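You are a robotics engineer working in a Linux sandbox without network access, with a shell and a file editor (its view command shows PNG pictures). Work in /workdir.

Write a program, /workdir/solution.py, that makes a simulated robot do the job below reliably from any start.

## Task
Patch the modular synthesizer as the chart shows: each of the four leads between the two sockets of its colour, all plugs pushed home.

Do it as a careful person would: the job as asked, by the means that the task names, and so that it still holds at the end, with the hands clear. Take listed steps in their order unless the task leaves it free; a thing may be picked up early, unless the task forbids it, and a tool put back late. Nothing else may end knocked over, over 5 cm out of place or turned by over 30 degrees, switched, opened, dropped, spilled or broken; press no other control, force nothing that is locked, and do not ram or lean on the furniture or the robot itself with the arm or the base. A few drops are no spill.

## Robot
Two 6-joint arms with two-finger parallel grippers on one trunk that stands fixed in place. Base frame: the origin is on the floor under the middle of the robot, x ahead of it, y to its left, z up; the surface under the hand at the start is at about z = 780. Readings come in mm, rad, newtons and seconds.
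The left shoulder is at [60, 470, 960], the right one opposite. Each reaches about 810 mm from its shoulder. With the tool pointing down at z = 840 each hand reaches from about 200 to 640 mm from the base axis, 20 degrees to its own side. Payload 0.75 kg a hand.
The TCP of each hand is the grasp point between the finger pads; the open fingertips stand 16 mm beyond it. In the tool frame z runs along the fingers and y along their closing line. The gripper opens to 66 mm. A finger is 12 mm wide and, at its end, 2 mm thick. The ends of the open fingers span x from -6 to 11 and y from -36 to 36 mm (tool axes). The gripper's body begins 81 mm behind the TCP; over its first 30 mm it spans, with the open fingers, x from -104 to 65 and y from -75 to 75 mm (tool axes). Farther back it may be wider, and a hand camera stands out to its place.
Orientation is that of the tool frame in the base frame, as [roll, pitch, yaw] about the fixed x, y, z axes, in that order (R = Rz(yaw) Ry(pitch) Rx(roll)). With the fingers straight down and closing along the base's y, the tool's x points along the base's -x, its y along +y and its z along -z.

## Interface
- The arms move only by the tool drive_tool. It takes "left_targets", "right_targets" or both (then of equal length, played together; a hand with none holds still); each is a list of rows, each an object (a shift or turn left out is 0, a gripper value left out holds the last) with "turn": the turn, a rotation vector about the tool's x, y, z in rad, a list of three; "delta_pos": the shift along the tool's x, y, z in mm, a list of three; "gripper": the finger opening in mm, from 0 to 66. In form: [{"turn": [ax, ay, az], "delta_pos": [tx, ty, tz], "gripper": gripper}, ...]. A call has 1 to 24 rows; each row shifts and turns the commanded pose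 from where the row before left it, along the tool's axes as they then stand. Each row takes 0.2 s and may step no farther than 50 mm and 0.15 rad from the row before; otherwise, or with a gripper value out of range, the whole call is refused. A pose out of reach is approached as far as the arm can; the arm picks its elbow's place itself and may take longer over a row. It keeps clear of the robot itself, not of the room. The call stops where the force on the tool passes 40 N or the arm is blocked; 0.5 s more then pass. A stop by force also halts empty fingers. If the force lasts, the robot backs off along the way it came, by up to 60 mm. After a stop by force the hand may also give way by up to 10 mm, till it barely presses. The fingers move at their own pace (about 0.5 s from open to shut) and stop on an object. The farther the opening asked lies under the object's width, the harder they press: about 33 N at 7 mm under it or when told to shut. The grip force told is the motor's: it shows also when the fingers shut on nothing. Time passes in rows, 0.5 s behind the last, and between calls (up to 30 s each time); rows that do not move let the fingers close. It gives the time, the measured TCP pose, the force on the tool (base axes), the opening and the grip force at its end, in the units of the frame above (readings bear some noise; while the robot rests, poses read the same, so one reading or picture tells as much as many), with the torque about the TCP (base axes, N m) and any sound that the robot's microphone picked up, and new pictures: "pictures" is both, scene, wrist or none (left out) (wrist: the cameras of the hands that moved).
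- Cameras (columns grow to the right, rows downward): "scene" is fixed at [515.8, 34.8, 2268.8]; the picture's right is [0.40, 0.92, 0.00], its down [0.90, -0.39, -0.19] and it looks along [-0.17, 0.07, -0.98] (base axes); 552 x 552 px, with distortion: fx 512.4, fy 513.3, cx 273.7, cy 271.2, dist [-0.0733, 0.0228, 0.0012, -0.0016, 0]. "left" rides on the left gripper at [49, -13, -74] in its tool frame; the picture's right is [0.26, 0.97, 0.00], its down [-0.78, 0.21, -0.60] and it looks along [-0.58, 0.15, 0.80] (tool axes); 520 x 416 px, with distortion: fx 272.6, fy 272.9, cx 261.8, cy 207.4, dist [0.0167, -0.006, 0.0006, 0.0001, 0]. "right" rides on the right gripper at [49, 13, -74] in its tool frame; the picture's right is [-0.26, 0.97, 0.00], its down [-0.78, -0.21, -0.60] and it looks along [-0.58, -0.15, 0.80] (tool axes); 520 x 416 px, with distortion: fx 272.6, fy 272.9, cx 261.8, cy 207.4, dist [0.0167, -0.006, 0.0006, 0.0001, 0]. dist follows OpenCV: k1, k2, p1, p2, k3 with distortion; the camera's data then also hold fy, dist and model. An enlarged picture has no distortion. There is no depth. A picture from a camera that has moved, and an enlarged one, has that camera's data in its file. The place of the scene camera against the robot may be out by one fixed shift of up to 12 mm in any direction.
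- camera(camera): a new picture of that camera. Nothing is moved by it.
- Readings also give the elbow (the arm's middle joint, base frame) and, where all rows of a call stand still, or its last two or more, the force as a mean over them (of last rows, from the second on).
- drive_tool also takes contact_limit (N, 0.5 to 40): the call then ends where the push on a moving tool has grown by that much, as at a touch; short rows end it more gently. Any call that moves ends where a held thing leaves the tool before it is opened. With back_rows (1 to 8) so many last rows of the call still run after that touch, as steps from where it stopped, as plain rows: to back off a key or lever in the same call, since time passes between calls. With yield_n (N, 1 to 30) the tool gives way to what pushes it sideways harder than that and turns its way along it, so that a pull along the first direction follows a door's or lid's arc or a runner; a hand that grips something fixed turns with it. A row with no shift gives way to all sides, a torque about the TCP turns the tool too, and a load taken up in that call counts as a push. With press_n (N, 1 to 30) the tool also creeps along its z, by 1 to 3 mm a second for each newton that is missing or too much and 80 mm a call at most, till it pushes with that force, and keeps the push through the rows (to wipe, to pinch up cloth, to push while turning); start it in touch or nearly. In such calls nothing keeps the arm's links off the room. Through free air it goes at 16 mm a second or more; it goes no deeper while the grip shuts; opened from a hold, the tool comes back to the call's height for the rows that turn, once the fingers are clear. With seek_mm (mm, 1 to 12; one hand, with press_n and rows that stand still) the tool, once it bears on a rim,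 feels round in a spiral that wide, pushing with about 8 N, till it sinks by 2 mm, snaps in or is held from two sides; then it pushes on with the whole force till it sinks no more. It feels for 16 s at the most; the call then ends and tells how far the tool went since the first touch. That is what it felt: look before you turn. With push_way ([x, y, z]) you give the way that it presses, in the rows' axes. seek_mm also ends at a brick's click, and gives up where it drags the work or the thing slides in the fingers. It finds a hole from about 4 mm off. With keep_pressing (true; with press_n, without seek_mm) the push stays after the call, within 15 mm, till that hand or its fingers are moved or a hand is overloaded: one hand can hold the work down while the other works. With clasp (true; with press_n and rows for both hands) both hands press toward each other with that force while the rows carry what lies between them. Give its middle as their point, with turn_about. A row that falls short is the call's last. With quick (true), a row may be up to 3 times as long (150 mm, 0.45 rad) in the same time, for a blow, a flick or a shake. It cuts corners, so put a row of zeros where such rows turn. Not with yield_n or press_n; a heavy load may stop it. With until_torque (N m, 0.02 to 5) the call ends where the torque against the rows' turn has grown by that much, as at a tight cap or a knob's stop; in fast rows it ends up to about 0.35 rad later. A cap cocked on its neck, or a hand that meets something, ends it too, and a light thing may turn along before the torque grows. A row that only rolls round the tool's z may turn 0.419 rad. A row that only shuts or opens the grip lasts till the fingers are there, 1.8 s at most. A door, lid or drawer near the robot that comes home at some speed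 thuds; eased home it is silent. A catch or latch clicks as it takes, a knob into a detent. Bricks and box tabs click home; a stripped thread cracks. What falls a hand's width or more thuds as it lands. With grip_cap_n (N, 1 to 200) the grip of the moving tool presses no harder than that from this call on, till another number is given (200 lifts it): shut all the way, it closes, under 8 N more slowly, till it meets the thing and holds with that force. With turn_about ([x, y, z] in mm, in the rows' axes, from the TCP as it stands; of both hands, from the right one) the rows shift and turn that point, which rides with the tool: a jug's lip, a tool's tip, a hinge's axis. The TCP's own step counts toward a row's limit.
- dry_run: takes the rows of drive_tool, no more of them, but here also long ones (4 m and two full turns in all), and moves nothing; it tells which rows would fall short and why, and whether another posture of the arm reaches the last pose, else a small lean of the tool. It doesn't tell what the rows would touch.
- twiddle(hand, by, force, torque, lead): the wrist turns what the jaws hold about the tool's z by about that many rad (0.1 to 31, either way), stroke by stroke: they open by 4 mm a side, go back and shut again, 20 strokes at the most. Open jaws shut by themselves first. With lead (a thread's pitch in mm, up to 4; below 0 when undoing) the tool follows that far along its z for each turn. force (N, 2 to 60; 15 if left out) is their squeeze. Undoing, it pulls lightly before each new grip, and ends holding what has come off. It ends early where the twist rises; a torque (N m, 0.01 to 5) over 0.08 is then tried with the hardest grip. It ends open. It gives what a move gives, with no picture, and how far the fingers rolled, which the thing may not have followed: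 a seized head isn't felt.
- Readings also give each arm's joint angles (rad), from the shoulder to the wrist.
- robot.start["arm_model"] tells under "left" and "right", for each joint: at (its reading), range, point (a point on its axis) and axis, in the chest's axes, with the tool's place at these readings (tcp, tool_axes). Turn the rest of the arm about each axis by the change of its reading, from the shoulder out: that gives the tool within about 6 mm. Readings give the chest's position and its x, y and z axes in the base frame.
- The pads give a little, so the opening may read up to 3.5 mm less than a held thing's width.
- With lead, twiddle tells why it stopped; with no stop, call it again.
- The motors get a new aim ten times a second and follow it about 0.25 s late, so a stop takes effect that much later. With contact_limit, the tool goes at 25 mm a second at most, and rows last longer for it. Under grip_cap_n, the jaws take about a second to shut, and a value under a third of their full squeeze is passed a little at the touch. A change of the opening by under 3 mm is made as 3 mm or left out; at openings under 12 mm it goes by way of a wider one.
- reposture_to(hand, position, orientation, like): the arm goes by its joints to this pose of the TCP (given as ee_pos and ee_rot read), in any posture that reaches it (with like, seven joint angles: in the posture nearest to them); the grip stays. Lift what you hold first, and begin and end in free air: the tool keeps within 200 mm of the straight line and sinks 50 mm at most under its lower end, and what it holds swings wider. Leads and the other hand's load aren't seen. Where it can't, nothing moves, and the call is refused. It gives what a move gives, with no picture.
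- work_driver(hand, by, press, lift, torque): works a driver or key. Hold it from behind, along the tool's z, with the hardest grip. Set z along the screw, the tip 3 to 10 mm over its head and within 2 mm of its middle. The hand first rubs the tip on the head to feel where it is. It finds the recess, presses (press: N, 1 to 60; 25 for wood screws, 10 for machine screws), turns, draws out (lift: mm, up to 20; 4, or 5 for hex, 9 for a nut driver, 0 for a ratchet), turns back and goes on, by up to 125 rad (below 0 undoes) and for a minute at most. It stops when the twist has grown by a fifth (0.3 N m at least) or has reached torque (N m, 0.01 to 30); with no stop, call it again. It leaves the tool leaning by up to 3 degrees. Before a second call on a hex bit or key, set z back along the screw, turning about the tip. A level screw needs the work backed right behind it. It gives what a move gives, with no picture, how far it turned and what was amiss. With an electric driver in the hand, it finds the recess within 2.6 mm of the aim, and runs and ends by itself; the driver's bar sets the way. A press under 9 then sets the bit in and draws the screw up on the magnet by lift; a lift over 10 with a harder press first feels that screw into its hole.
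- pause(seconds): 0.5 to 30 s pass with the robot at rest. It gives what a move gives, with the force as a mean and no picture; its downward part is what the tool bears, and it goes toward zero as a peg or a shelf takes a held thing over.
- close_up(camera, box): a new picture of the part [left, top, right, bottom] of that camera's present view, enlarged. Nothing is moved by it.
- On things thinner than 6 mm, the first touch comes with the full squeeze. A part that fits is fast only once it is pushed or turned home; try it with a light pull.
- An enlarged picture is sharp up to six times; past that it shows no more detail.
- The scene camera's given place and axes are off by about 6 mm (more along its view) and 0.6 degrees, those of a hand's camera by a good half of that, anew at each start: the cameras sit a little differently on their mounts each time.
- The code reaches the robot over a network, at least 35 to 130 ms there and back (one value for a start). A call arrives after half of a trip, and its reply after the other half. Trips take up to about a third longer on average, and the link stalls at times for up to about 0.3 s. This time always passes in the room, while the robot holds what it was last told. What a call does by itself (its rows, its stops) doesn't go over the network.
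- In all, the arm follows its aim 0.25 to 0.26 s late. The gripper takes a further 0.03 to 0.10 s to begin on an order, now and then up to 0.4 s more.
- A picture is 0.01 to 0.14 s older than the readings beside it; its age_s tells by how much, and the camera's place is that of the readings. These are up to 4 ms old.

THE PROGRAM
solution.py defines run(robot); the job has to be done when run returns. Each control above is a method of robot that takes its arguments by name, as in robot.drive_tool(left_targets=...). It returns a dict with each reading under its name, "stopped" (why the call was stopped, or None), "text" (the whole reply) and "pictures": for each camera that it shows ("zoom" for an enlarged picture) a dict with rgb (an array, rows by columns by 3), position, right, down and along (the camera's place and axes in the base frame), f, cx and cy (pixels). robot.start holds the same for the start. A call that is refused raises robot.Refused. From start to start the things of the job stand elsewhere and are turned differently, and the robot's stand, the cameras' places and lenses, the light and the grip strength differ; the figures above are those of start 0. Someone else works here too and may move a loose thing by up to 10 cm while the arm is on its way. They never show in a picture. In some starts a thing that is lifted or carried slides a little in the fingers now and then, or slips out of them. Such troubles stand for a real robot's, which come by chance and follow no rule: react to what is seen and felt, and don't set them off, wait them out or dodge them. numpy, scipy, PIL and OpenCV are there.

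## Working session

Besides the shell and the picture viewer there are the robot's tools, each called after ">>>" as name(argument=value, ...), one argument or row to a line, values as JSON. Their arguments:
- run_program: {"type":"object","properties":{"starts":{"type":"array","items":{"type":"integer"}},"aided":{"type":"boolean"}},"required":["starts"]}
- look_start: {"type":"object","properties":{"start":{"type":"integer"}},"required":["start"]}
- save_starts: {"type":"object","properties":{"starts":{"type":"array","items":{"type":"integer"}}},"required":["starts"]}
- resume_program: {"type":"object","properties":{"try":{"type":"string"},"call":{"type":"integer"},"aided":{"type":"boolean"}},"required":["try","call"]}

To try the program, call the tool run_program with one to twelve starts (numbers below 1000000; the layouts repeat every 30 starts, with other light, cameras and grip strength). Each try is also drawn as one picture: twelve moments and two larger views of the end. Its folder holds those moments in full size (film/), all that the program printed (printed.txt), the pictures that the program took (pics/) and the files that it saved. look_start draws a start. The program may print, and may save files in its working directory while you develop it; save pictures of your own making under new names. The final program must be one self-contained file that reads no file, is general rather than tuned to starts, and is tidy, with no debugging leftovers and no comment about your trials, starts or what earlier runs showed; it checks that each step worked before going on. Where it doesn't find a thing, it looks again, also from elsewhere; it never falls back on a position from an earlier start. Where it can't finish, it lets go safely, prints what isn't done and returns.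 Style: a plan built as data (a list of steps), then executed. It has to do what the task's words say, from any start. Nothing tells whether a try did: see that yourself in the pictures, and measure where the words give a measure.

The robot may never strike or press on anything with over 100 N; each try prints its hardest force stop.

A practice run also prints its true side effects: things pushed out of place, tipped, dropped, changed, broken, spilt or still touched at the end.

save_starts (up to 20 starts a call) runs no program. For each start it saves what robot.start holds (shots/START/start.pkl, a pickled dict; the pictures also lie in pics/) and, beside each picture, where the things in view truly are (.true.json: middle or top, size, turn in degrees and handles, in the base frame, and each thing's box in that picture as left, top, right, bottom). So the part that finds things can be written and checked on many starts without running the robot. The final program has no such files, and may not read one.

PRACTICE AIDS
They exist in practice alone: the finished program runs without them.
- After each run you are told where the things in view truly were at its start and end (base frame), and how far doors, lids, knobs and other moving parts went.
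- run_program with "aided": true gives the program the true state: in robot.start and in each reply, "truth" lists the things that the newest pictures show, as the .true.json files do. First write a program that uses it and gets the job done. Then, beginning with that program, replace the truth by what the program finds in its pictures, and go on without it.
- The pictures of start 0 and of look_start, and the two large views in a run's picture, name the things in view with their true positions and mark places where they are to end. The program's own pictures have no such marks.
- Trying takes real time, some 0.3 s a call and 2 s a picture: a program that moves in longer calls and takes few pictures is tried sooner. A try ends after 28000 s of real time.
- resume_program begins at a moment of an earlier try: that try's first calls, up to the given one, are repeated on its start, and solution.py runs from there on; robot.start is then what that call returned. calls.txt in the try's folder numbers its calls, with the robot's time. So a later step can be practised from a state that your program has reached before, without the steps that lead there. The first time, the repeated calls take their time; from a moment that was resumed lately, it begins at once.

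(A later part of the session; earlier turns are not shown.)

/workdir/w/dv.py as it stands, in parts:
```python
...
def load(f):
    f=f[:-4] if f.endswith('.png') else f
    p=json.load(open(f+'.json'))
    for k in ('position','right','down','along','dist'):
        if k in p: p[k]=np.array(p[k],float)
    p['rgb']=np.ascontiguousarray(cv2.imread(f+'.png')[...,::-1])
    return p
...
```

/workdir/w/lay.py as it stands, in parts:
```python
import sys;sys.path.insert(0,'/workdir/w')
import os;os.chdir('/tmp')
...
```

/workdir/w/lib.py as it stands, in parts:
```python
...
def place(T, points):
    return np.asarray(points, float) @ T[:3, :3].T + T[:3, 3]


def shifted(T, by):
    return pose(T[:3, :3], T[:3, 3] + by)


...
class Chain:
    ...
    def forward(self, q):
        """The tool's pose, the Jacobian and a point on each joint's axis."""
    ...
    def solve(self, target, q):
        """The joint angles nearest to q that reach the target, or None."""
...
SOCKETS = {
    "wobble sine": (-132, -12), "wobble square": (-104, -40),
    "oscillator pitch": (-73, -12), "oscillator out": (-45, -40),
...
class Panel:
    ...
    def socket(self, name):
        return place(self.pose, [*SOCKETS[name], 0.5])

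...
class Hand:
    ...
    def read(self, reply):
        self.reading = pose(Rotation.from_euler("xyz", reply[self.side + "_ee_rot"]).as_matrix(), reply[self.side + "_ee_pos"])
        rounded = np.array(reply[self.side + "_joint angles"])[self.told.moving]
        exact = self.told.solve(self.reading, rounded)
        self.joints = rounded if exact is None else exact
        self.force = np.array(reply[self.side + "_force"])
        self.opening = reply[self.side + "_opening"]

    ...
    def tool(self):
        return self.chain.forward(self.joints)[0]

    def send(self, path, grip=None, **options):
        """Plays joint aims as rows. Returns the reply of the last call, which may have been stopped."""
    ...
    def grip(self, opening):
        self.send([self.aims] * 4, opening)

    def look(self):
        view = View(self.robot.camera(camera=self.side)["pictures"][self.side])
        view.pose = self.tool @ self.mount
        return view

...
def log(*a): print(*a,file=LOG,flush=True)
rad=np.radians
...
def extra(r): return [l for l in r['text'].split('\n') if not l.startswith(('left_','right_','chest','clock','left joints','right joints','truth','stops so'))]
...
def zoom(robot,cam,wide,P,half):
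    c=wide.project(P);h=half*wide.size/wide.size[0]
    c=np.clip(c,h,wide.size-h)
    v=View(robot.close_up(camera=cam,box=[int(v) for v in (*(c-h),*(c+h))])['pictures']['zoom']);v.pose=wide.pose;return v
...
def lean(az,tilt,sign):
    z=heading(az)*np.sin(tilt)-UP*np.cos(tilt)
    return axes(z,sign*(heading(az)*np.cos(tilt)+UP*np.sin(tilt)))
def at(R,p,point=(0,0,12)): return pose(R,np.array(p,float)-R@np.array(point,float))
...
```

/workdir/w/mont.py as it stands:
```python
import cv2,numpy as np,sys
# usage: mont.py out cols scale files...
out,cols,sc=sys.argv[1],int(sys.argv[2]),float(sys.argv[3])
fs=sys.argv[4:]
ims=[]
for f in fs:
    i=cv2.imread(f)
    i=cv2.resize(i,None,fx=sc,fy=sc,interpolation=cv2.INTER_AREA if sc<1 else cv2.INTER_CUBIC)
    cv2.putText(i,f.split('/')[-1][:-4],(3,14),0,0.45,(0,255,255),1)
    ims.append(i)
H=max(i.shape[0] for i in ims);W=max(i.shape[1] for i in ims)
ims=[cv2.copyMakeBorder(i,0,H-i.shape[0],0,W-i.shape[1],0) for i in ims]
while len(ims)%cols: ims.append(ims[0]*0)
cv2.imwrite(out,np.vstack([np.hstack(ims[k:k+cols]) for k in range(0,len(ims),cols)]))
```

```bash
cd /workdir
python -c "
import json;print(json.load(open('runs/013_start0/pics/071_zoom.json')))
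import pickle;p=pickle.load(open('shots/0/start.pkl','rb'));print({k:v for k,v in p['pictures']['left'].items() if k!='rgb'})"
cat > solution.py <<'E'
import sys;sys.path.insert(0,'/workdir/w')
from lib import *
def run(robot):
    np.set_printoptions(precision=1,suppress=True,linewidth=200,floatmode='fixed',sign=' ')
    L,R,P,w,v,z,v2,z2,t,ax=pickle.load(open('/workdir/runs/013_start0/state.pkl','rb'));L.robot=R.robot=robot
    S=P.socket('wobble sine')+[1.5,0,0];Ri=lean(rad(0),abs(np.arctan2(ax[0],ax[2])),1)
    L.go(at(Ri,S+[0,0,25],t),t,pace=10);L.go(at(Ri,S+[0,0,8],t),t,pace=5)
    sag=L.sag.copy();log('sag',sag*1e3)
    BAND=np.array([7,10,7.5])*1e-3
    D=[]
    def J3():
        T,J,_=L.chain.forward(L.joints);return (J[:3]+np.cross(J[3:].T,T[:3,:3]@t).T)[:,:3]
    def rec(r,tag):
        D.append((L.aims.copy(),L.joints.copy(),L.force.copy(),np.array(r['left_torque'])))
        log(tag,place(L.tool,t)-S,(L.tool[:3,:3]@ax*1e3)[:2],'F',L.force,'lag',(L.aims-L.joints-sag)*1e3,extra(r))
    def edge(target,gain=0.8):
        dq=np.linalg.solve(J3(),target-place(L.tool,t))
        a=L.joints+sag;lag=(L.aims-a)[:3]
        go=np.abs(dq)>0.0006
        keep=np.maximum(lag*np.sign(dq),BAND)*np.sign(dq)
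        a[:3]+=np.where(go,keep+gain*dq,0.5*lag)
        rec(L.send([a]),'edge')
    def obs(): zoom(robot,'right',v2,S+[0,0,20],44)
    for h in (6,4,3,2,1.5,1.5,1.5,1.5): edge(S+[0,0,h])
    obs()
    for h in (-1,-3,-5,-7,-9,-11,-13): 
        edge(S+[0,0,h],1)
        if L.force[2]>8: break
    obs()
    for i in range(14):
        a=L.aims.copy();a[:3]+=np.linalg.solve(J3(),[0,0,-1.5]);rec(L.send([a]),'push')
        if i%4==3: obs()
        if L.force[2]>24: break
    obs()
    rec(L.send([L.joints+sag]*2),'relax');rec(L.send([L.joints+sag]*2),'relax')
    L.grip(22);obs()
    L.go(shifted(L.tool,-40*L.tool[:3,2]));obs();L.look()
    pickle.dump(D,open('D.pkl','wb'))
E
```

```text
{'position': [312.9, 175.7, 954.5], 'right': [0.2181, -0.952, 0.2144], 'down': [-0.964, -0.2445, -0.1048], 'along': [0.1523, -0.1837, -0.9712], 'f': 788.9, 'cx': 268.0, 'cy': 319.4, 'age_s': 0.024}
{'position': array([ 265.8,  151.2, 1135.8]), 'right': array([-0.2537,  0.9671,  0.0195]), 'down': array([0.7847, 0.194 , 0.5887]), 'along': array([ 0.5656,  0.1647, -0.808 ]), 'f': 272.6, 'cx': 261.8, 'cy': 207.4, 'fy': 272.9, 'dist': array([ 0.0167, -0.006 ,  0.0006,  0.0001,  0.    ]), 'model': 'radial', 'age_s': 0.047}
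```

>>> resume_program(
  try="runs/013_start0",
  call=62,
)

```text
start 0: the program ran to its end; ended at 109 s after 31 calls; force stops 0; side effects: none; picture: runs/018_start0/film.png
truly, at the start (base frame, mm): red patch lead middle [263.0, 360.0, 783.0]; red patch plug middle [289.0, 265.0, 785.0], turned -131.0 degrees; red patch plug middle [328.0, 286.0, 785.0], turned -134.0 degrees; green patch lead middle [407.0, 354.0, 783.0]; green patch plug middle [386.0, 257.0, 785.0], turned -163.0 degrees; green patch plug middle [430.0, 257.0, 785.0], turned -168.0 degrees; yellow patch lead middle [250.0, -332.0, 783.0]; yellow patch plug middle [251.0, -233.0, 785.0], turned 175.0 degrees; yellow patch plug middle [294.0, -243.0, 785.0], turned -147.0 degrees; blue patch lead middle [426.0, -301.0, 783.0]; blue patch plug middle [393.0, -207.0, 785.0], turned -163.0 degrees; blue patch plug middle [437.0, -202.0, 785.0], turned -154.0 degrees; output knob middle [412.0, -88.0, 838.0], turned to -0.0 degrees (shut -135.0, open 135.0); envelope knob middle [409.0, -29.0, 838.0], turned to -0.0 degrees (shut -135.0, open 135.0); filter knob middle [406.0, 30.0, 838.0], turned to -0.0 degrees (shut -135.0, open 135.0); wobble knob middle [400.0, 148.0, 838.0], turned to -0.0 degrees (shut -135.0, open 135.0)
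truly, at the end (base frame, mm): red patch lead middle [263.0, 360.0, 783.0]; red patch plug middle [289.0, 265.0, 785.0], turned -131.0 degrees; red patch plug middle [328.0, 286.0, 785.0], turned -134.0 degrees; green patch lead middle [449.0, 94.0, 804.0]; green patch plug middle [377.0, 151.0, 836.0], turned -134.0 degrees; green patch plug middle [435.0, 191.0, 785.0], turned -176.0 degrees; yellow patch lead middle [250.0, -332.0, 783.0]; yellow patch plug middle [294.0, -243.0, 785.0], turned -147.0 degrees; blue patch lead middle [426.0, -301.0, 783.0]; blue patch plug middle [393.0, -207.0, 785.0], turned -163.0 degrees; blue patch plug middle [437.0, -202.0, 785.0], turned -154.0 degrees; wobble knob middle [400.0, 148.0, 838.0], turned to -0.0 degrees (shut -135.0, open 135.0); oscillator knob middle [403.0, 89.0, 838.0], turned to 0.0 degrees (shut -135.0, open 135.0); modular synthesizer middle [366.0, 28.0, 806.0], turned -87.0 degrees; filter knob middle [406.0, 30.0, 838.0], turned to 0.0 degrees (shut -135.0, open 135.0); envelope knob middle [409.0, -29.0, 838.0], turned to 0.0 degrees (shut -135.0, open 135.0)
truly, parts that move: output knob turns from -135 (shut) to 135 (open) degrees: -0 at the start, -0 to -0 on the way, -0 at the end; envelope knob turns from -135 (shut) to 135 (open) degrees: -0 at the start, -0 to -0 on the way, 0 at the end; filter knob turns from -135 (shut) to 135 (open) degrees: -0 at the start, -0 to -0 on the way, 0 at the end; wobble knob turns from -135 (shut) to 135 (open) degrees: -0 at the start, -0 to -0 on the way, -0 at the end; oscillator knob turns from -135 (shut) to 135 (open) degrees: -0 at the start, -0 to -0 on the way, 0 at the end
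```

```bash
cd /workdir && d=$(ls -d runs/* | tail -1); cat $d/log.txt; cd $d/pics; python ../../../w/mont.py ../../../w/t.png 4 0.6 $(ls *.png | tail -8 )
```

```text
sag [-3.3 -5.5 -7.4  2.6 -3.1  5.1]
edge [ 4.3 -2.4  9.8] [ 3.2  1.3] F [-1.7  2.6  0.8] lag [ 0.4  8.9  3.1  6.0  1.1 -5.8] []
edge [ 4.0 -2.2  8.2] [ 2.1  3.4] F [ 0.3  0.3  1.2] lag [12.9 12.8 14.3  2.6  2.2 -2.0] []
edge [ 1.3 -2.8  6.0] [-2.2  7.5] F [ 1.2 -0.5  1.6] lag [12.3 13.9 21.1 -4.1 -0.8 -0.0] []
edge [-0.5 -0.3  0.9] [-7.4 14.4] F [ 0.2 -0.7  1.0] lag [ 5.2 11.3 17.1  4.3  4.2 -9.1] []
edge [ 0.5  1.8  0.6] [-11.7  14.1] F [ 0.5 -0.2 -2.0] lag [ -3.0 -11.5  10.5  -9.7  -2.9   3.0] []
edge [ 2.9 -3.0  5.6] [-3.5 -2.3] F [ 0.0  0.2 -2.0] lag [ 9.4 -8.3  2.8  2.1 -1.3 -4.1] []
edge [ 2.3 -4.0  5.1] [-8.3 -6.2] F [ 0.3  0.7  0.5] lag [13.3 13.4 15.8 -3.5  6.4  2.6] []
edge [ 1.6 -1.9  2.7] [-10.7   0.1] F [ 0.4 -0.7  1.8] lag [14.2 10.4 21.8 -0.9 -2.0 -2.2] []
edge [-0.7  0.4 -0.7] [-16.3   7.8] F [ 0.4 -1.9  1.7] lag [13.9 13.7 18.7 -1.1  1.7 -1.1] []
edge [ 3.4 -2.2 -0.5] [-18.7  -2.2] F [-1.0  3.0  0.9] lag [ 0.5 13.4  6.3 -9.4 -0.0  2.0] []
edge [ 3.5 -1.6 -1.2] [-16.1   3.1] F [ 0.2  2.2  4.4] lag [11.3 15.8 15.9  3.6 -3.8 -1.9] []
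edge [ 3.5 -1.5 -1.2] [-13.5   8.5] F [ 0.8  1.1  7.0] lag [15.9 24.3 23.0  1.9 -4.1  1.9] []
edge [ 3.5 -1.7 -1.4] [  2.0  23.3] F [-0.9  2.6 16.5] lag [ 13.7  34.7  24.7  21.4 -10.9  -8.2] []
push [ 3.5 -1.7 -1.5] [  3.9  24.8] F [-1.7  2.9 17.0] lag [ 12.7  38.1  23.6  23.3 -13.2 -10.1] []
push [ 3.6 -1.8 -1.5] [  4.0  24.8] F [-0.9  4.5 19.8] lag [ 13.1  43.1  21.6  24.6 -11.6  -9.4] []
push [ 3.6 -1.8 -1.6] [  5.8  28.4] F [-2.9  4.8 20.5] lag [ 11.6  46.0  21.4  25.1 -15.3  -8.4] []
push [ 3.7 -1.9 -1.5] [  7.7  29.9] F [-3.3  4.9 22.7] lag [ 10.3  49.2  21.1  26.3 -18.1  -9.6] []
push [ 4.3 -2.3 -1.7] [ 10.8  35.1] F [-3.4  5.5 24.7] lag [ 10.2  51.7  20.4  31.6 -18.4  -6.3] []
relax [ 4.3 -3.5 -1.2] [  8.7  30.0] F [-1.6  1.5 -0.5] lag [-0.2 -0.7  5.0 -6.3 -0.9 -0.1] []
relax [ 4.4 -4.6 -0.5] [  6.8  24.9] F [-1.4  0.7 -1.5] lag [ 0.3  0.2  4.4 -5.7 -0.2  0.7] []
```

View /workdir/w/t.png

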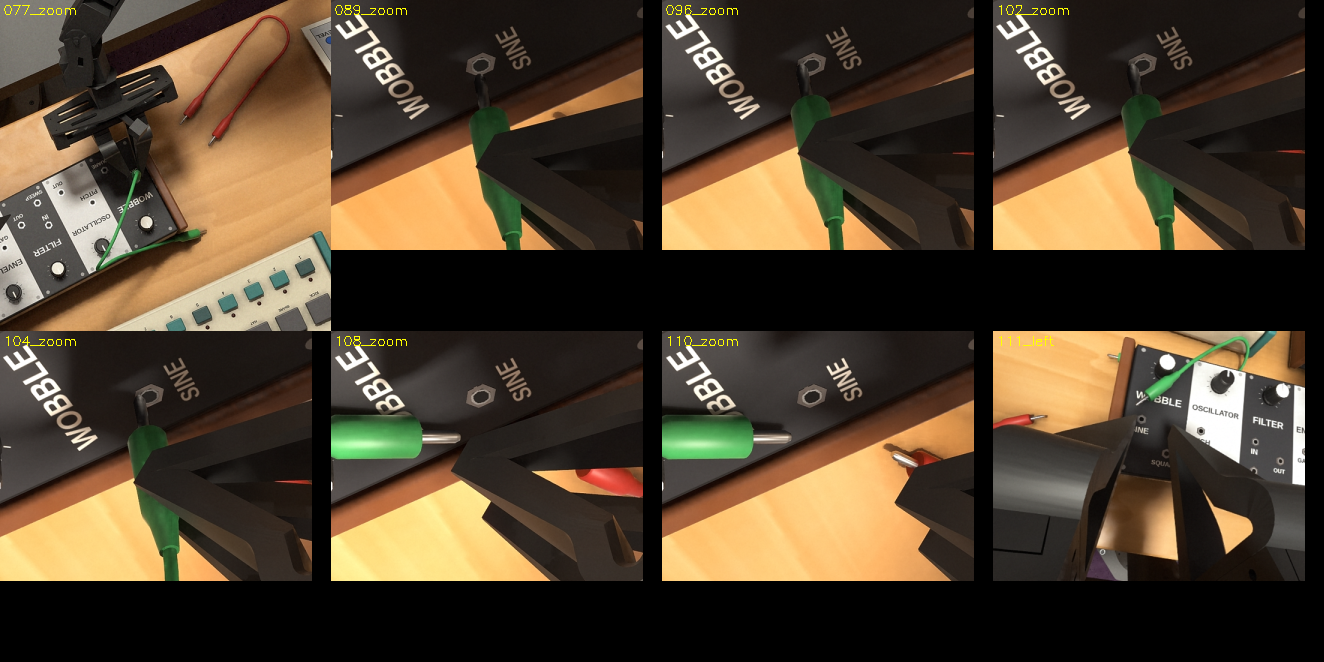

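```bash
cd /workdir && cat > solution.py <<'E'
import sys;sys.path.insert(0,'/workdir/w')
from lib import *
def run(robot):
    np.set_printoptions(precision=2,suppress=True,linewidth=200,floatmode='fixed',sign=' ')
    L,R,P,w,v,z,v2,z2,t,ax=pickle.load(open('/workdir/runs/013_start0/state.pkl','rb'));L.robot=R.robot=robot
    S=P.socket('wobble sine')+[0,0,30];Ri=lean(rad(0),abs(np.arctan2(ax[0],ax[2])),1)
    L.go(at(Ri,S,t),t,pace=10)
    rng=np.random.default_rng(1);q0=L.chain.solve(at(Ri,S,t),L.joints)
    T,J,_=L.chain.forward(q0);J3=(J[:3]+np.cross(J[3:].T,T[:3,:3]@t).T)[:,:3]
    B3=np.array([7,10,8,0,0,0])*1e-3;B6=np.array([7,10,8,6,4,5])*1e-3;Bm=B3*[1,1,-1,1,1,1]
    for name,B,amp,n,hold in (('a',B3,2,12,1),('b',B3,1.6,10,2),('c',B6,1.6,10,2),('d',Bm,1.6,10,2),('e',B3,1.5,20,1),('f',B6,1.5,20,1),('g',B3,1.4,6,2)):
        E=[]
        for i in range(8):
            d=rng.uniform(-2.5,2.5,3);q=q0.copy();q[:3]+=np.linalg.solve(J3,d)
            A=np.linspace(amp,0.4,n)
            L.send([q+B*A[k]*(-1)**k for k in range(n) for _ in range(hold)]+[q])
            E.append(np.r_[place(L.tool,t)-S-d,(L.joints-q)*1e3])
        log(name,'mean',np.mean(E,0),'\n  std',np.std(E[1:],0))
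E
```

```text
(no output)
```

>>> resume_program(
  try="runs/013_start0",
  call=62,
)

```text
start 0: the program ran to its end; ended at 331 s after 57 calls; force stops 0; side effects: patch green a is still touched; picture: runs/019_start0/film.png
truly, at the start (base frame, mm): red patch lead middle [263.0, 360.0, 783.0]; red patch plug middle [289.0, 265.0, 785.0], turned -131.0 degrees; red patch plug middle [328.0, 286.0, 785.0], turned -134.0 degrees; green patch lead middle [407.0, 354.0, 783.0]; green patch plug middle [386.0, 257.0, 785.0], turned -163.0 degrees; green patch plug middle [430.0, 257.0, 785.0], turned -168.0 degrees; yellow patch lead middle [250.0, -332.0, 783.0]; yellow patch plug middle [251.0, -233.0, 785.0], turned 175.0 degrees; yellow patch plug middle [294.0, -243.0, 785.0], turned -147.0 degrees; blue patch lead middle [426.0, -301.0, 783.0]; blue patch plug middle [393.0, -207.0, 785.0], turned -163.0 degrees; blue patch plug middle [437.0, -202.0, 785.0], turned -154.0 degrees; output knob middle [412.0, -88.0, 838.0], turned to -0.0 degrees (shut -135.0, open 135.0); envelope knob middle [409.0, -29.0, 838.0], turned to -0.0 degrees (shut -135.0, open 135.0); filter knob middle [406.0, 30.0, 838.0], turned to -0.0 degrees (shut -135.0, open 135.0); wobble knob middle [400.0, 148.0, 838.0], turned to -0.0 degrees (shut -135.0, open 135.0)
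truly, at the end (base frame, mm): red patch lead middle [263.0, 360.0, 783.0]; red patch plug middle [289.0, 265.0, 785.0], turned -131.0 degrees; red patch plug middle [328.0, 286.0, 785.0], turned -134.0 degrees; green patch lead middle [406.0, 119.0, 890.0]; green patch plug middle [345.0, 160.0, 886.0], turned -178.0 degrees; green patch plug middle [432.0, 194.0, 793.0], turned -175.0 degrees; yellow patch lead middle [250.0, -332.0, 783.0]; yellow patch plug middle [294.0, -243.0, 785.0], turned -147.0 degrees; blue patch lead middle [426.0, -301.0, 783.0]; blue patch plug middle [393.0, -207.0, 785.0], turned -163.0 degrees; blue patch plug middle [437.0, -202.0, 785.0], turned -154.0 degrees; wobble knob middle [400.0, 148.0, 838.0], turned to -0.0 degrees (shut -135.0, open 135.0); oscillator knob middle [403.0, 89.0, 838.0], turned to -0.0 degrees (shut -135.0, open 135.0); filter knob middle [406.0, 30.0, 838.0], turned to -0.0 degrees (shut -135.0, open 135.0); modular synthesizer middle [366.0, 28.0, 806.0], turned -87.0 degrees; envelope knob middle [409.0, -29.0, 838.0], turned to -0.0 degrees (shut -135.0, open 135.0)
truly, parts that move: output knob turns from -135 (shut) to 135 (open) degrees: -0 at the start, -0 to -0 on the way, -0 at the end; envelope knob turns from -135 (shut) to 135 (open) degrees: -0 at the start, -0 to -0 on the way, -0 at the end; filter knob turns from -135 (shut) to 135 (open) degrees: -0 at the start, -0 to -0 on the way, -0 at the end; wobble knob turns from -135 (shut) to 135 (open) degrees: -0 at the start, -0 to -0 on the way, -0 at the end; oscillator knob turns from -135 (shut) to 135 (open) degrees: -0 at the start, -0 to -0 on the way, -0 at the end
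```

```bash
cd /workdir && d=$(ls -d runs/* | tail -1); cat $d/log.txt
```

```text
a mean [ 1.16  0.19 -1.18 -1.30  7.12 -4.89 -0.16  4.32  2.76] 
  std [ 0.77  0.72  1.22  1.96  3.97  1.82  3.42  3.21  4.57]
b mean [ 0.66 -0.49 -0.41  1.08  6.20 -6.32  1.12  6.73  3.75] 
  std [ 0.73  0.52  0.39  2.06  1.32  1.40  2.93  2.34  3.52]
c mean [ 0.66 -1.52 -0.76  3.15  9.08 -7.18 -4.26  6.54  7.15] 
  std [ 0.87  1.28  0.84  2.29  2.20  2.68  4.55  3.18  3.47]
d mean [ 0.68 -0.86 -1.02  1.52  9.12 -8.38  1.79  7.55  3.53] 
  std [ 0.35  0.42  0.36  0.77  0.97  1.57  1.84  2.06  2.82]
e mean [ 0.57 -1.02 -1.07  1.85  8.12 -5.72 -2.55  4.77  7.46] 
  std [ 0.58  0.64  1.22  1.32  3.30  2.60  3.65  2.24  3.17]
f mean [ 0.58 -0.35 -1.77  0.52  8.25 -3.88 -2.37  2.93  6.36] 
  std [ 0.32  0.41  0.68  1.18  1.75  1.17  1.78  1.30  2.86]
g mean [ 0.52  0.97 -2.09 -1.34  5.06  2.14 -5.34 -0.81 10.07] 
  std [ 0.25  0.84  0.73  1.49  1.64  2.39  2.88  1.98  4.45]
```

```bash
cd /workdir
cat > solution.py <<'E'
import sys;sys.path.insert(0,'/workdir/w')
from lib import *
def run(robot):
    np.set_printoptions(precision=1,suppress=True,linewidth=200,floatmode='fixed',sign=' ')
    L,R,P,w,v,z,v2,z2,t,ax=pickle.load(open('/workdir/runs/013_start0/state.pkl','rb'));L.robot=R.robot=robot
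    S=P.socket('wobble sine')+[0.5,0,0];Ri=lean(rad(0),abs(np.arctan2(ax[0],ax[2])),1)
    L.go(at(Ri,S+[0,0,12],t),t,pace=10)
    D=[];sag=np.zeros(6)
    def J3():
        T,J,_=L.chain.forward(L.joints);return (J[:3]+np.cross(J[3:].T,T[:3,:3]@t).T)[:,:3]
    def rec(r,tag):
        D.append((L.aims.copy(),L.joints.copy(),L.force.copy(),np.array(r['left_torque'])))
        log(tag,place(L.tool,t)-S,(L.tool[:3,:3]@ax*1e3)[:2],'F',L.force,'lag',(L.aims-L.joints-sag)*1e3,extra(r))
    B=np.array([7,10,-8,0,0,0])*1e-3
    def shake(q): rec(L.send([q+B*a*(-1)**k for k,a in enumerate(np.linspace(1.6,.4,10)) for _ in range(2)]+[q]),'shake')
    def obs(): zoom(robot,'right',v2,S+[0,0,20],44)
    way=J3()[:,1]/J3()[2,1];log(way)
    shake(L.aims)
    for i in range(4):
        e=S+way*5-place(L.tool,t)
        if np.abs(e[:2]-way[:2]*e[2]).max()<0.5 and i: break
        a=L.aims.copy();a[:3]+=np.linalg.solve(J3(),e);shake(a)
    sag=L.aims-L.joints;log('sag',sag*1e3)
    obs()
    for i in range(30):
        a=L.aims.copy()
        if place(L.tool,t)[2]-S[2]>-3: a[1]+=0.01 if i==0 else 0.004
        else: a[:3]+=np.linalg.solve(J3(),[0,0,-1.5])
        rec(L.send([a]),'push')
        if i%5==4: obs()
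        if L.force[2]>28: break
    obs()
    rec(L.send([L.joints+sag]*2),'relax');rec(L.send([L.joints+sag]*2),'relax')
    L.grip(22);obs()
    L.go(shifted(L.tool,-40*L.tool[:3,2]));obs();L.look()
    pickle.dump(D,open('D.pkl','wb'))
E
```

```text
(no output)
```

>>> resume_program(
  try="runs/013_start0",
  call=62,
)

```text
start 0: the program ran to its end; ended at 135 s after 43 calls; force stops 0; side effects: none; picture: runs/020_start0/film.png
truly, at the start (base frame, mm): red patch lead middle [263.0, 360.0, 783.0]; red patch plug middle [289.0, 265.0, 785.0], turned -131.0 degrees; red patch plug middle [328.0, 286.0, 785.0], turned -134.0 degrees; green patch lead middle [407.0, 354.0, 783.0]; green patch plug middle [386.0, 257.0, 785.0], turned -163.0 degrees; green patch plug middle [430.0, 257.0, 785.0], turned -168.0 degrees; yellow patch lead middle [250.0, -332.0, 783.0]; yellow patch plug middle [251.0, -233.0, 785.0], turned 175.0 degrees; yellow patch plug middle [294.0, -243.0, 785.0], turned -147.0 degrees; blue patch lead middle [426.0, -301.0, 783.0]; blue patch plug middle [393.0, -207.0, 785.0], turned -163.0 degrees; blue patch plug middle [437.0, -202.0, 785.0], turned -154.0 degrees; output knob middle [412.0, -88.0, 838.0], turned to -0.0 degrees (shut -135.0, open 135.0); envelope knob middle [409.0, -29.0, 838.0], turned to -0.0 degrees (shut -135.0, open 135.0); filter knob middle [406.0, 30.0, 838.0], turned to -0.0 degrees (shut -135.0, open 135.0); wobble knob middle [400.0, 148.0, 838.0], turned to -0.0 degrees (shut -135.0, open 135.0)
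truly, at the end (base frame, mm): red patch lead middle [263.0, 360.0, 783.0]; red patch plug middle [289.0, 265.0, 785.0], turned -131.0 degrees; red patch plug middle [328.0, 286.0, 785.0], turned -134.0 degrees; green patch lead middle [408.0, 114.0, 869.0]; green patch plug middle [347.0, 158.0, 849.0], turned -177.0 degrees; green patch plug middle [432.0, 192.0, 789.0], turned -179.0 degrees; yellow patch lead middle [250.0, -332.0, 783.0]; yellow patch plug middle [294.0, -243.0, 785.0], turned -147.0 degrees; blue patch lead middle [426.0, -301.0, 783.0]; blue patch plug middle [393.0, -207.0, 785.0], turned -163.0 degrees; blue patch plug middle [437.0, -202.0, 785.0], turned -154.0 degrees; wobble knob middle [400.0, 148.0, 838.0], turned to -0.0 degrees (shut -135.0, open 135.0); oscillator knob middle [403.0, 89.0, 838.0], turned to -0.0 degrees (shut -135.0, open 135.0); modular synthesizer middle [366.0, 28.0, 806.0], turned -87.0 degrees; filter knob middle [406.0, 30.0, 838.0], turned to -0.0 degrees (shut -135.0, open 135.0); envelope knob middle [409.0, -29.0, 838.0], turned to -0.0 degrees (shut -135.0, open 135.0)
truly, parts that move: output knob turns from -135 (shut) to 135 (open) degrees: -0 at the start, -0 to -0 on the way, -0 at the end; envelope knob turns from -135 (shut) to 135 (open) degrees: -0 at the start, -0 to -0 on the way, -0 at the end; filter knob turns from -135 (shut) to 135 (open) degrees: -0 at the start, -0 to -0 on the way, -0 at the end; wobble knob turns from -135 (shut) to 135 (open) degrees: -0 at the start, -0 to -0 on the way, -0 at the end; oscillator knob turns from -135 (shut) to 135 (open) degrees: -0 at the start, -0 to -0 on the way, -0 at the end
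```

```bash
cd /workdir && d=$(ls -d runs/* | tail -1); cat $d/log.txt; cd $d/pics; python ../../../w/mont.py ../../../w/t.png 4 0.6 $(ls *.png | tail -8 )
```

```text
[ 0.1 -0.3  1.0]
shake [  0.7   1.4  12.8] [ 3.2  1.2] F [-0.2  0.6 -0.3] lag [-0.2 -1.8  0.7  0.9 -5.9 -3.6] []
shake [ 2.1 -2.9  3.4] [-4.6 16.1] F [ 0.6 -1.6 -1.3] lag [ 4.0 -8.4  5.9  3.6  1.3  1.1] []
shake [-0.9 -0.7  5.6] [-7.5 13.1] F [-0.2  0.3 -1.2] lag [ 2.6 -2.5  1.9 -2.5  1.6  3.2] []
shake [ 2.7 -0.2  6.9] [-0.9 17.7] F [ 0.7 -0.4 -0.1] lag [ 4.7 -2.4  5.8 -1.4 -8.4  5.9] []
shake [-0.6 -3.4  4.0] [-2.6 17.6] F [ 0.4 -0.8 -0.9] lag [ 1.4 -4.3  4.5  4.4 -2.5 -1.4] []
sag [ 1.4 -4.3  4.5  4.4 -2.5 -1.4]
push [-1.1 -3.4  3.5] [-5.6 16.0] F [-1.0  2.1  0.9] lag [ 0.1  9.8 -0.1 -3.4  1.5 -0.0] []
push [-0.9 -2.8  2.9] [-6.8 19.6] F [-1.1  1.5 -0.2] lag [ 0.9 11.8  1.0 -6.0 -0.3  3.3] []
push [-1.0 -2.0  1.5] [-5.9 23.3] F [-0.1  2.3  0.7] lag [ 0.5 12.6 -1.1 -1.7 -0.6 -0.4] []
push [-0.9 -0.8 -0.9] [-7.2 31.9] F [-0.6  1.6  0.6] lag [ 0.9  9.7 -0.5 -1.6 -2.9  1.5] []
push [-0.8 -0.8 -1.1] [-7.2 33.4] F [ 0.0  0.6  2.0] lag [ 0.9 12.6  0.3 -1.8 -3.3  3.0] []
push [-0.5 -0.9 -1.2] [-4.2 33.4] F [-0.1  1.4  4.4] lag [ 0.3 15.5 -0.2  3.1 -4.4 -2.1] []
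push [ 0.3 -0.6 -1.6] [-3.3 38.7] F [ 1.0  2.9  4.4] lag [ 1.1 15.9  2.7  2.8 -7.4  2.0] []
push [ 0.6 -0.6 -2.0] [-3.3 40.9] F [ 0.9  2.5  4.7] lag [ 1.8 18.3  3.5  3.7 -6.8  4.2] []
push [ 1.5 -0.5 -4.2] [-3.1 40.1] F [ 2.5  0.1  4.0] lag [ 4.6 16.6  2.2 11.9 -1.3 -4.0] []
push [ 1.4 -0.4 -4.8] [-5.2 41.6] F [ 2.1  0.2  5.2] lag [ 5.1 20.0  1.9  8.9 -1.1 -0.9] []
push [ 1.5 -0.8 -6.0] [-6.2 44.5] F [ 2.0  1.2  6.0] lag [ 5.1 20.3  2.6  8.8 -0.9  0.7] []
push [ 1.3 -0.4 -8.4] [-8.2 50.3] F [ 2.8  0.2  3.4] lag [ 5.1 18.4  1.8  9.6 -0.3  1.5] []
push [ 1.5 -0.4 -8.5] [-8.2 50.3] F [ 0.3  1.2  8.5] lag [  5.7  22.7   0.5  10.0   0.1   1.4] []
push [ 1.6 -0.4 -8.5] [-7.2 51.1] F [-0.8  2.6  9.5] lag [ 5.2 27.1 -1.1 11.2 -0.7  0.7] []
push [ 1.6 -0.2 -9.0] [-3.4 58.2] F [-2.3  4.3 13.1] lag [  1.8  26.1   1.4  11.2 -10.4  -0.0] []
push [ 1.6 -0.3 -9.0] [-3.2 58.2] F [-3.4  4.9 14.6] lag [ 1.9 31.3 -0.8 12.5 -9.0  0.4] []
push [ 1.9 -0.3 -9.2] [-1.4 62.5] F [-4.8  6.9 16.4] lag [  0.5  32.4   1.4  11.0 -15.0   1.9] []
push [ 2.0 -0.4 -9.2] [-1.4 62.5] F [-5.7  6.2 18.3] lag [  0.7  36.9   0.3  10.9 -15.0   2.3] []
push [ 2.4 -0.3 -9.2] [-0.4 65.4] F [-7.1  7.9 21.7] lag [  0.9  39.9   0.4  11.1 -17.1   4.5] []
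push [ 2.7 -0.3 -9.3] [  1.5  65.3] F [-8.0  9.1 22.3] lag [  0.4  43.2  -0.5  12.9 -19.2   0.8] []
push [ 3.0 -0.4 -9.3] [  3.3  67.4] F [-8.2 10.3 23.1] lag [ -0.5  44.9   1.3  12.1 -24.1   0.1] []
push [ 3.3 -0.5 -9.5] [  3.3  68.8] F [-9.1 10.5 25.4] lag [ -0.1  48.1   1.4  11.4 -25.0   1.7] []
push [ 3.8 -0.4 -9.7] [  5.4  71.7] F [-9.4 11.2 27.0] lag [ -0.1  51.0   0.6  14.1 -26.7   2.0] []
push [ 4.7 -0.2 -9.9] [  5.8  75.2] F [-10.8  12.6  29.2] lag [  0.3  50.6   6.3   8.4 -34.6   4.6] []
relax [ 4.2 -0.1 -9.6] [  6.8  75.9] F [-2.9  2.4  0.3] lag [-1.8  0.5 -0.6 -0.3 -2.4 -1.2] []
relax [ 4.2 -0.1 -9.6] [  6.8  75.9] F [-1.3  1.7  0.7] lag [ 0.0  0.0  0.0  0.0  0.0  0.0] []
```

View /workdir/w/t.png

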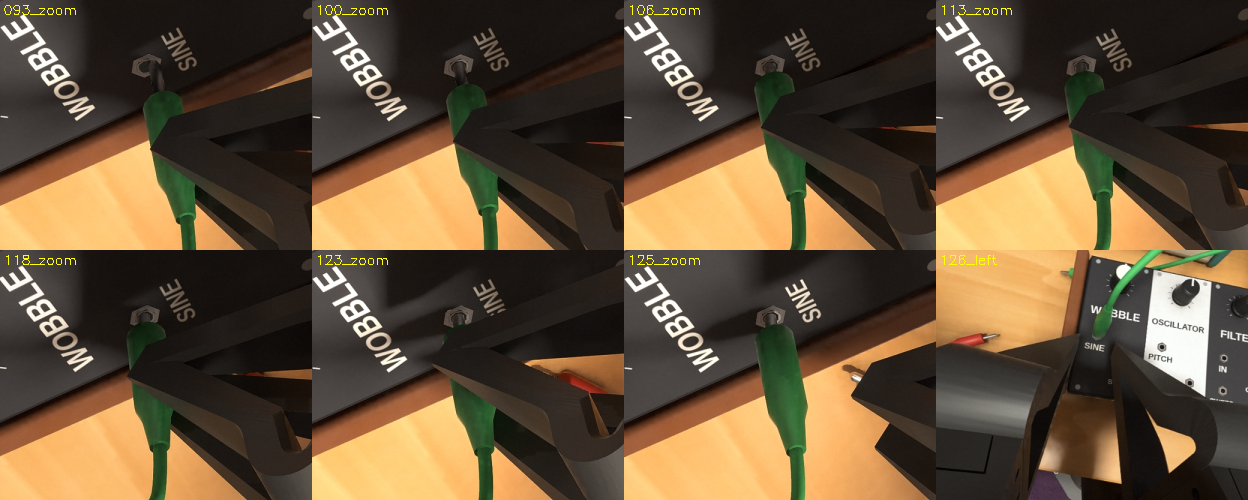

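```bash
cd /tmp && python - <<'E'
import sys;sys.path.insert(0,'/workdir/w')
from lib import *
L,R,P,w,v,z,v2,z2,t,ax=pickle.load(open('/workdir/runs/013_start0/state.pkl','rb'))
for run in ('018','020'):
  D=pickle.load(open(f'/workdir/runs/{run}_start0/D.pkl','rb'))
  tau=[];lag=[]
  for a,q,F,M in D:
    J=L.told.forward(q)[1];tau.append(J[:3].T@F/1000+J[3:].T@M);lag.append(a-q)
  tau=np.array(tau);lag=np.array(lag)
  for j in range(6):
    c=np.polyfit(lag[:,j],tau[:,j],1);print(run,j,c,np.std(np.polyval(c,lag[:,j])-tau[:,j]).round(2),np.ptp(lag[:,j]).round(3))
print(np.c_[lag*1e3,tau].round(2))
E
cd /workdir; cat > solution.py <<'E'
import sys;sys.path.insert(0,'/workdir/w')
from lib import *
def run(robot):
    np.set_printoptions(precision=1,suppress=True,linewidth=200,floatmode='fixed',sign=' ')
    L,R,P,w,v,z,v2,z2,t,ax=pickle.load(open('/workdir/runs/013_start0/state.pkl','rb'));L.robot=R.robot=robot
    S=P.socket('wobble sine')+[1.5,0,0];Ri=lean(rad(0),abs(np.arctan2(ax[0],ax[2])),1)
    def rec(r,tag):
        L.read(r);log(tag,place(L.tool,t)-S,(L.tool[:3,:3]@ax*1e3)[:2],'F',L.force,r['clock'],extra(r))
    def obs(): zoom(robot,'right',v2,S+[0,0,20],44)
    rec(L.go(at(Ri,S+[0,0,12],t),t,pace=10),'go');rec(L.go(at(Ri,S+[0,0,2],t),t,pace=3),'go')
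    obs()
    r=robot.drive_tool(left_targets=[{}]*4,press_n=20,seek_mm=4,push_way=ax.tolist());rec(r,'seek');obs()
    for i in range(3):
        r=robot.drive_tool(left_targets=[{}]*10,press_n=20+3*i,yield_n=1,push_way=ax.tolist());rec(r,'yield');obs()
    rec(robot.drive_tool(left_targets=[{}]*3),'rest')
    rec(robot.drive_tool(left_targets=[{'gripper':22}]*3),'open');obs()
E
```

```text
018 0 [-19.89  -0.1 ] 0.3 0.019
018 1 [-178.16   -0.09] 0.93 0.063
018 2 [-183.6     0.49] 0.91 0.022
018 3 [-46.5   -0.03] 0.23 0.041
018 4 [-121.8    -0.17] 0.35 0.025
018 5 [ 4.14 -0.04] 0.03 0.013
020 0 [-98.95  -0.01] 0.3 0.007
020 1 [-194.89    0.25] 0.74 0.055
020 2 [-182.99    0.35] 0.75 0.01
020 3 [-50.13   0.13] 0.14 0.021
020 4 [-116.22   -0.03] 0.36 0.039
020 5 [-2.63  0.  ] 0.05 0.011
[[ -0.23  -1.79   0.75   0.89  -5.89  -3.61  -0.15   0.18   0.31   0.15   0.09   0.04]
 [  4.01  -8.35   5.88   3.57   1.29   1.08   0.35   0.34  -0.3   -0.12  -0.39  -0.07]
 [  2.64  -2.51   1.93  -2.47   1.64   3.15  -0.08   0.45   0.39   0.2   -0.03   0.08]
 [  4.69  -2.41   5.85  -1.38  -8.38   5.93  -0.11  -0.05  -0.24  -0.06  -0.07   0.03]
 [  1.38  -4.28   4.52   4.36  -2.45  -1.41   0.11   0.34  -0.03  -0.07  -0.11  -0.08]
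 [  1.46   5.47   4.46   0.98  -0.92  -1.42  -0.27  -0.14   0.62   0.15   0.4    0.01]
 [  2.23   7.52   5.56  -1.65  -2.76   1.88  -0.05   0.21   0.68   0.24   0.14   0.03]
 [  1.92   8.35   3.4    2.64  -3.08  -1.85  -0.6   -0.03   0.66   0.13   0.45  -0.01]
 [  2.3    5.44   3.98   2.76  -5.33   0.1   -0.19  -0.11   0.44   0.07   0.25  -0.02]
 [  2.33   8.35   4.86   2.54  -5.76   1.58  -0.13  -0.7   -0.26  -0.17   0.25  -0.05]
 [  1.68  11.2    4.27   7.5   -6.85  -3.48  -0.35  -1.53  -0.55  -0.29   0.57  -0.04]
 [  2.51  11.62   7.2    7.16  -9.82   0.57  -1.09  -1.58  -0.34  -0.32   0.86   0.04]
 [  3.15  13.99   7.98   8.07  -9.29   2.75  -0.93  -1.67  -0.47  -0.41   0.85  -0.03]
 [  6.    12.32   6.71  16.3   -3.77  -5.45  -0.82  -1.75  -1.41  -0.66   0.53   0.03]
 [  6.52  15.68   6.44  13.3   -3.6   -2.31  -0.74  -2.19  -1.61  -0.71   0.6    0.04]
 [  6.46  16.05   7.09  13.18  -3.35  -0.76  -0.93  -2.42  -1.46  -0.68   0.74   0.03]
 [  6.52  14.12   6.35  13.97  -2.74   0.06  -0.95  -1.54  -1.28  -0.6    0.51   0.06]
 [  7.06  18.45   5.02  14.38  -2.34   0.04  -0.43  -3.26  -1.74  -0.71   0.86   0.  ]
 [  6.6   22.85   3.37  15.58  -3.2   -0.7   -0.45  -3.54  -1.42  -0.61   1.06   0.04]
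 [  3.14  21.81   5.95  15.51 -12.89  -1.42  -0.46  -4.63  -1.38  -0.63   1.56  -0.01]
 [  3.3   26.97   3.67  16.81 -11.49  -0.96  -0.32  -5.06  -1.33  -0.57   1.73  -0.01]
 [  1.88  28.12   5.89  15.37 -17.45   0.53  -0.36  -5.6   -0.95  -0.54   2.09  -0.01]
 [  2.04  32.6    4.81  15.23 -17.46   0.88   0.08  -6.34  -1.48  -0.64   2.07  -0.02]
 [  2.3   35.66   4.91  15.41 -19.51   3.07   0.02  -7.44  -1.5   -0.7    2.59  -0.02]
 [  1.81  38.92   4.05  17.28 -21.64  -0.6    0.02  -7.48  -1.06  -0.62   2.78  -0.08]
 [  0.89  40.65   5.82  16.47 -26.51  -1.28  -0.31  -7.71  -0.84  -0.57   3.1   -0.02]
 [  1.3   43.83   5.93  15.73 -27.49   0.33  -0.08  -8.54  -1.17  -0.68   3.27  -0.04]
 [  1.32  46.68   5.17  18.43 -29.12   0.55  -0.16  -9.12  -1.29  -0.77   3.49  -0.05]
 [  1.72  46.27  10.85  12.75 -37.03   3.21  -0.16  -9.82  -1.15  -0.79   3.95  -0.03]
 [ -0.4   -3.8    3.93   4.11  -4.82  -2.63   0.31   0.04   0.97   0.38   0.15   0.09]
 [  1.38  -4.28   4.52   4.36  -2.45  -1.41  -0.06  -0.22   0.43   0.15   0.24   0.1 ]]
```

>>> resume_program(
  try="runs/013_start0",
  call=62,
)

```text
start 0: the program ran to its end; ended at 115 s after 14 calls; force stops 0; side effects: modular is still touched; picture: runs/021_start0/film.png
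truly, at the start (base frame, mm): red patch lead middle [263.0, 360.0, 783.0]; red patch plug middle [289.0, 265.0, 785.0], turned -131.0 degrees; red patch plug middle [328.0, 286.0, 785.0], turned -134.0 degrees; green patch lead middle [407.0, 354.0, 783.0]; green patch plug middle [386.0, 257.0, 785.0], turned -163.0 degrees; green patch plug middle [430.0, 257.0, 785.0], turned -168.0 degrees; yellow patch lead middle [250.0, -332.0, 783.0]; yellow patch plug middle [251.0, -233.0, 785.0], turned 175.0 degrees; yellow patch plug middle [294.0, -243.0, 785.0], turned -147.0 degrees; blue patch lead middle [426.0, -301.0, 783.0]; blue patch plug middle [393.0, -207.0, 785.0], turned -163.0 degrees; blue patch plug middle [437.0, -202.0, 785.0], turned -154.0 degrees; output knob middle [412.0, -88.0, 838.0], turned to -0.0 degrees (shut -135.0, open 135.0); envelope knob middle [409.0, -29.0, 838.0], turned to -0.0 degrees (shut -135.0, open 135.0); filter knob middle [406.0, 30.0, 838.0], turned to -0.0 degrees (shut -135.0, open 135.0); wobble knob middle [400.0, 148.0, 838.0], turned to -0.0 degrees (shut -135.0, open 135.0)
truly, at the end (base frame, mm): red patch lead middle [263.0, 360.0, 783.0]; red patch plug middle [289.0, 265.0, 785.0], turned -131.0 degrees; red patch plug middle [328.0, 286.0, 785.0], turned -134.0 degrees; green patch lead middle [437.0, 104.0, 805.0]; green patch plug middle [358.0, 150.0, 837.0], turned -123.0 degrees; green patch plug middle [431.0, 202.0, 785.0], turned 175.0 degrees; yellow patch lead middle [250.0, -332.0, 783.0]; yellow patch plug middle [294.0, -243.0, 785.0], turned -147.0 degrees; blue patch lead middle [426.0, -301.0, 783.0]; blue patch plug middle [393.0, -207.0, 785.0], turned -163.0 degrees; blue patch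 plug middle [437.0, -202.0, 785.0], turned -154.0 degrees; wobble knob middle [400.0, 148.0, 838.0], turned to -0.0 degrees (shut -135.0, open 135.0); oscillator knob middle [403.0, 89.0, 838.0], turned to -0.0 degrees (shut -135.0, open 135.0); modular synthesizer middle [366.0, 28.0, 806.0], turned -87.0 degrees; filter knob middle [406.0, 30.0, 838.0], turned to -0.0 degrees (shut -135.0, open 135.0); step five button middle [525.0, 163.0, 825.0], slid to -0.0 (shut 0.0, open 3.0)
truly, parts that move: output knob turns from -135 (shut) to 135 (open) degrees: -0 at the start, -0 to -0 on the way, -0 at the end; envelope knob turns from -135 (shut) to 135 (open) degrees: -0 at the start, -0 to -0 on the way, -0 at the end; filter knob turns from -135 (shut) to 135 (open) degrees: -0 at the start, -0 to -0 on the way, -0 at the end; wobble knob turns from -135 (shut) to 135 (open) degrees: -0 at the start, -0 to -0 on the way, -0 at the end; oscillator knob turns from -135 (shut) to 135 (open) degrees: -0 at the start, -0 to -0 on the way, -0 at the end; step five button slides from 0 (shut) to 3 (open) mm: -0 at the start, -0 to -0 on the way, -0 at the end
```

```bash
cd /workdir && d=$(ls -d runs/* | tail -1); cat $d/log.txt; cd $d/pics; python ../../../w/mont.py ../../../w/t.png 3 0.6 $(ls *.png | tail -6 )
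```

```text
go [-2.3  2.9  5.5] [-2.3 12.4] F [-0.6 -0.1 -2.6] 88.2 []
go [ 0.2 -2.4  6.5] [ 5.6 -0.2] F [-1.1  2.0  0.8] 89.5 []
seek [ 3.0 -7.8 -3.3] [ 22.1 -22.3] F [-2.9 -1.0 11.1] 107.3 ['the left tool went since the first touch: [0.4, -1.4, -1.8]']
yield [12.3 -7.9 -7.6] [ 47.9 -33.5] F [  3.6   1.2  18.5] 109.9 []
yield [ 13.0  -6.7 -20.5] [ 37.6 -26.2] F [ 4.7 -0.7 11.5] 111.3 ["left hand out of reach, approached as far as the arm can: row 4 (row 4: the arm would meet the robot's body; short by 0.0 mm and 0.0 rad)"]
yield [ 12.7  -6.7 -22.8] [ 35.4 -23.5] F [ 4.5 -1.0 11.6] 112.1 ["left hand out of reach, approached as far as the arm can: row 1 (row 1: the arm would meet the robot's body; short by 0.0 mm and 0.0 rad)"]
rest [ 12.7  -6.7 -23.1] [ 33.4 -23.7] F [ 3.8 -0.1 10.1] 113.3 []
open [ 10.3  -8.8 -24.0] [ 31.3 -24.0] F [ 1.3 -0.7 11.2] 114.7 []
```

View /workdir/w/t.png

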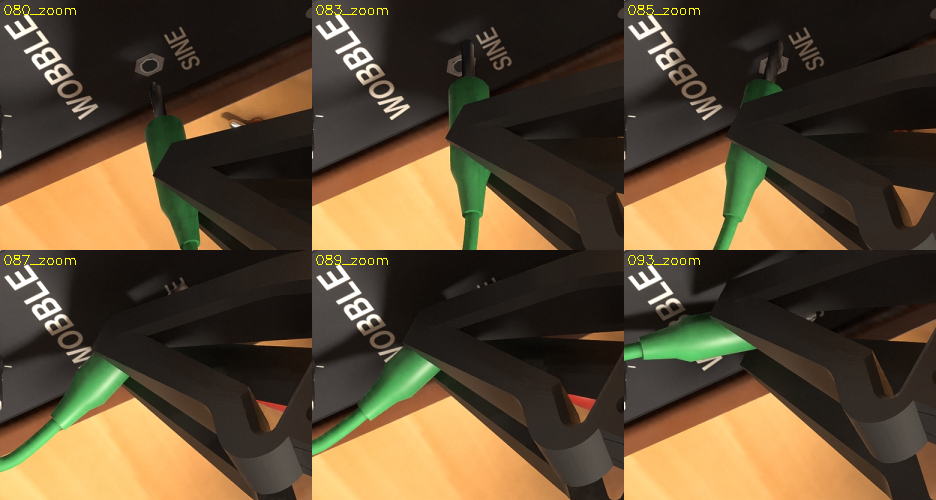

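```bash
cd /workdir
cat > solution.py <<'E'
import sys;sys.path.insert(0,'/workdir/w')
from lib import *
def run(robot):
    np.set_printoptions(precision=1,suppress=True,linewidth=200,floatmode='fixed',sign=' ')
    L,R,P,w,v,z,v2,z2,t,ax=pickle.load(open('/workdir/runs/013_start0/state.pkl','rb'));L.robot=R.robot=robot
    S=P.socket('wobble sine')+[1.2,-0.3,0];Ri=lean(rad(0),abs(np.arctan2(ax[0],ax[2])),1)
    L.go(at(Ri,S+[0,0,12],t),t,pace=10)
    D=[];sag=np.array([1.5,-4,4,1,-3,0])*1e-3
    def JJ():
        T,J,_=L.chain.forward(L.joints);return np.vstack([J[:3]+np.cross(J[3:].T,T[:3,:3]@t).T,J[3:]])
    def rec(r,tag):
        D.append((L.aims.copy(),L.joints.copy(),L.force.copy(),np.array(r['left_torque'])))
        log(tag,place(L.tool,t)-S,(L.tool[:3,:3]@ax*1e3)[:2],'F',L.force,'lag',(L.aims-L.joints-sag)*1e3,extra(r))
    def obs(): zoom(robot,'right',v2,S+[0,0,20],44)
    BAND=np.array([6,10,7,2,1.5,2])*1e-3;K=np.array([100,190,190,60,115,40])
    def toward(h,F=0,gain=1):
        q=L.chain.solve(at(Ri,S+[0,0,h],t),L.joints);dq=q-L.joints
        return L.joints+gain*dq+sag+BAND*np.clip(dq/0.002,-1,1)+JJ()[:3].T@[0,0,-F/1000]/K
    for i in range(16):
        e=place(L.tool,t)-S
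        if e[2]<-3.5: break
        off=np.hypot(*e[:2])
        h=e[2]-2.5 if e[2]>4 or e[2]<-1.5 or off<1.3 else max(e[2]-1,1.5)
        rec(L.send([toward(h,2 if e[2]<0.5 else 0,0.8)]),'down')
    obs()
    for F in (3,5,7,9,11,13,15,18,21,24,27,30):
        e=place(L.tool,t)-S
        rec(L.send([toward(e[2]-1,F)]),'push%d'%F)
        if F in (9,15,24): obs()
    obs()
    rec(L.send([L.joints+sag]*2),'relax');rec(L.send([L.joints+sag]*2),'relax')
    L.grip(22);obs()
    L.go(shifted(L.tool,-40*L.tool[:3,2]));obs();L.look()
    pickle.dump(D,open('D.pkl','wb'))
E
```

```text
(no output)
```

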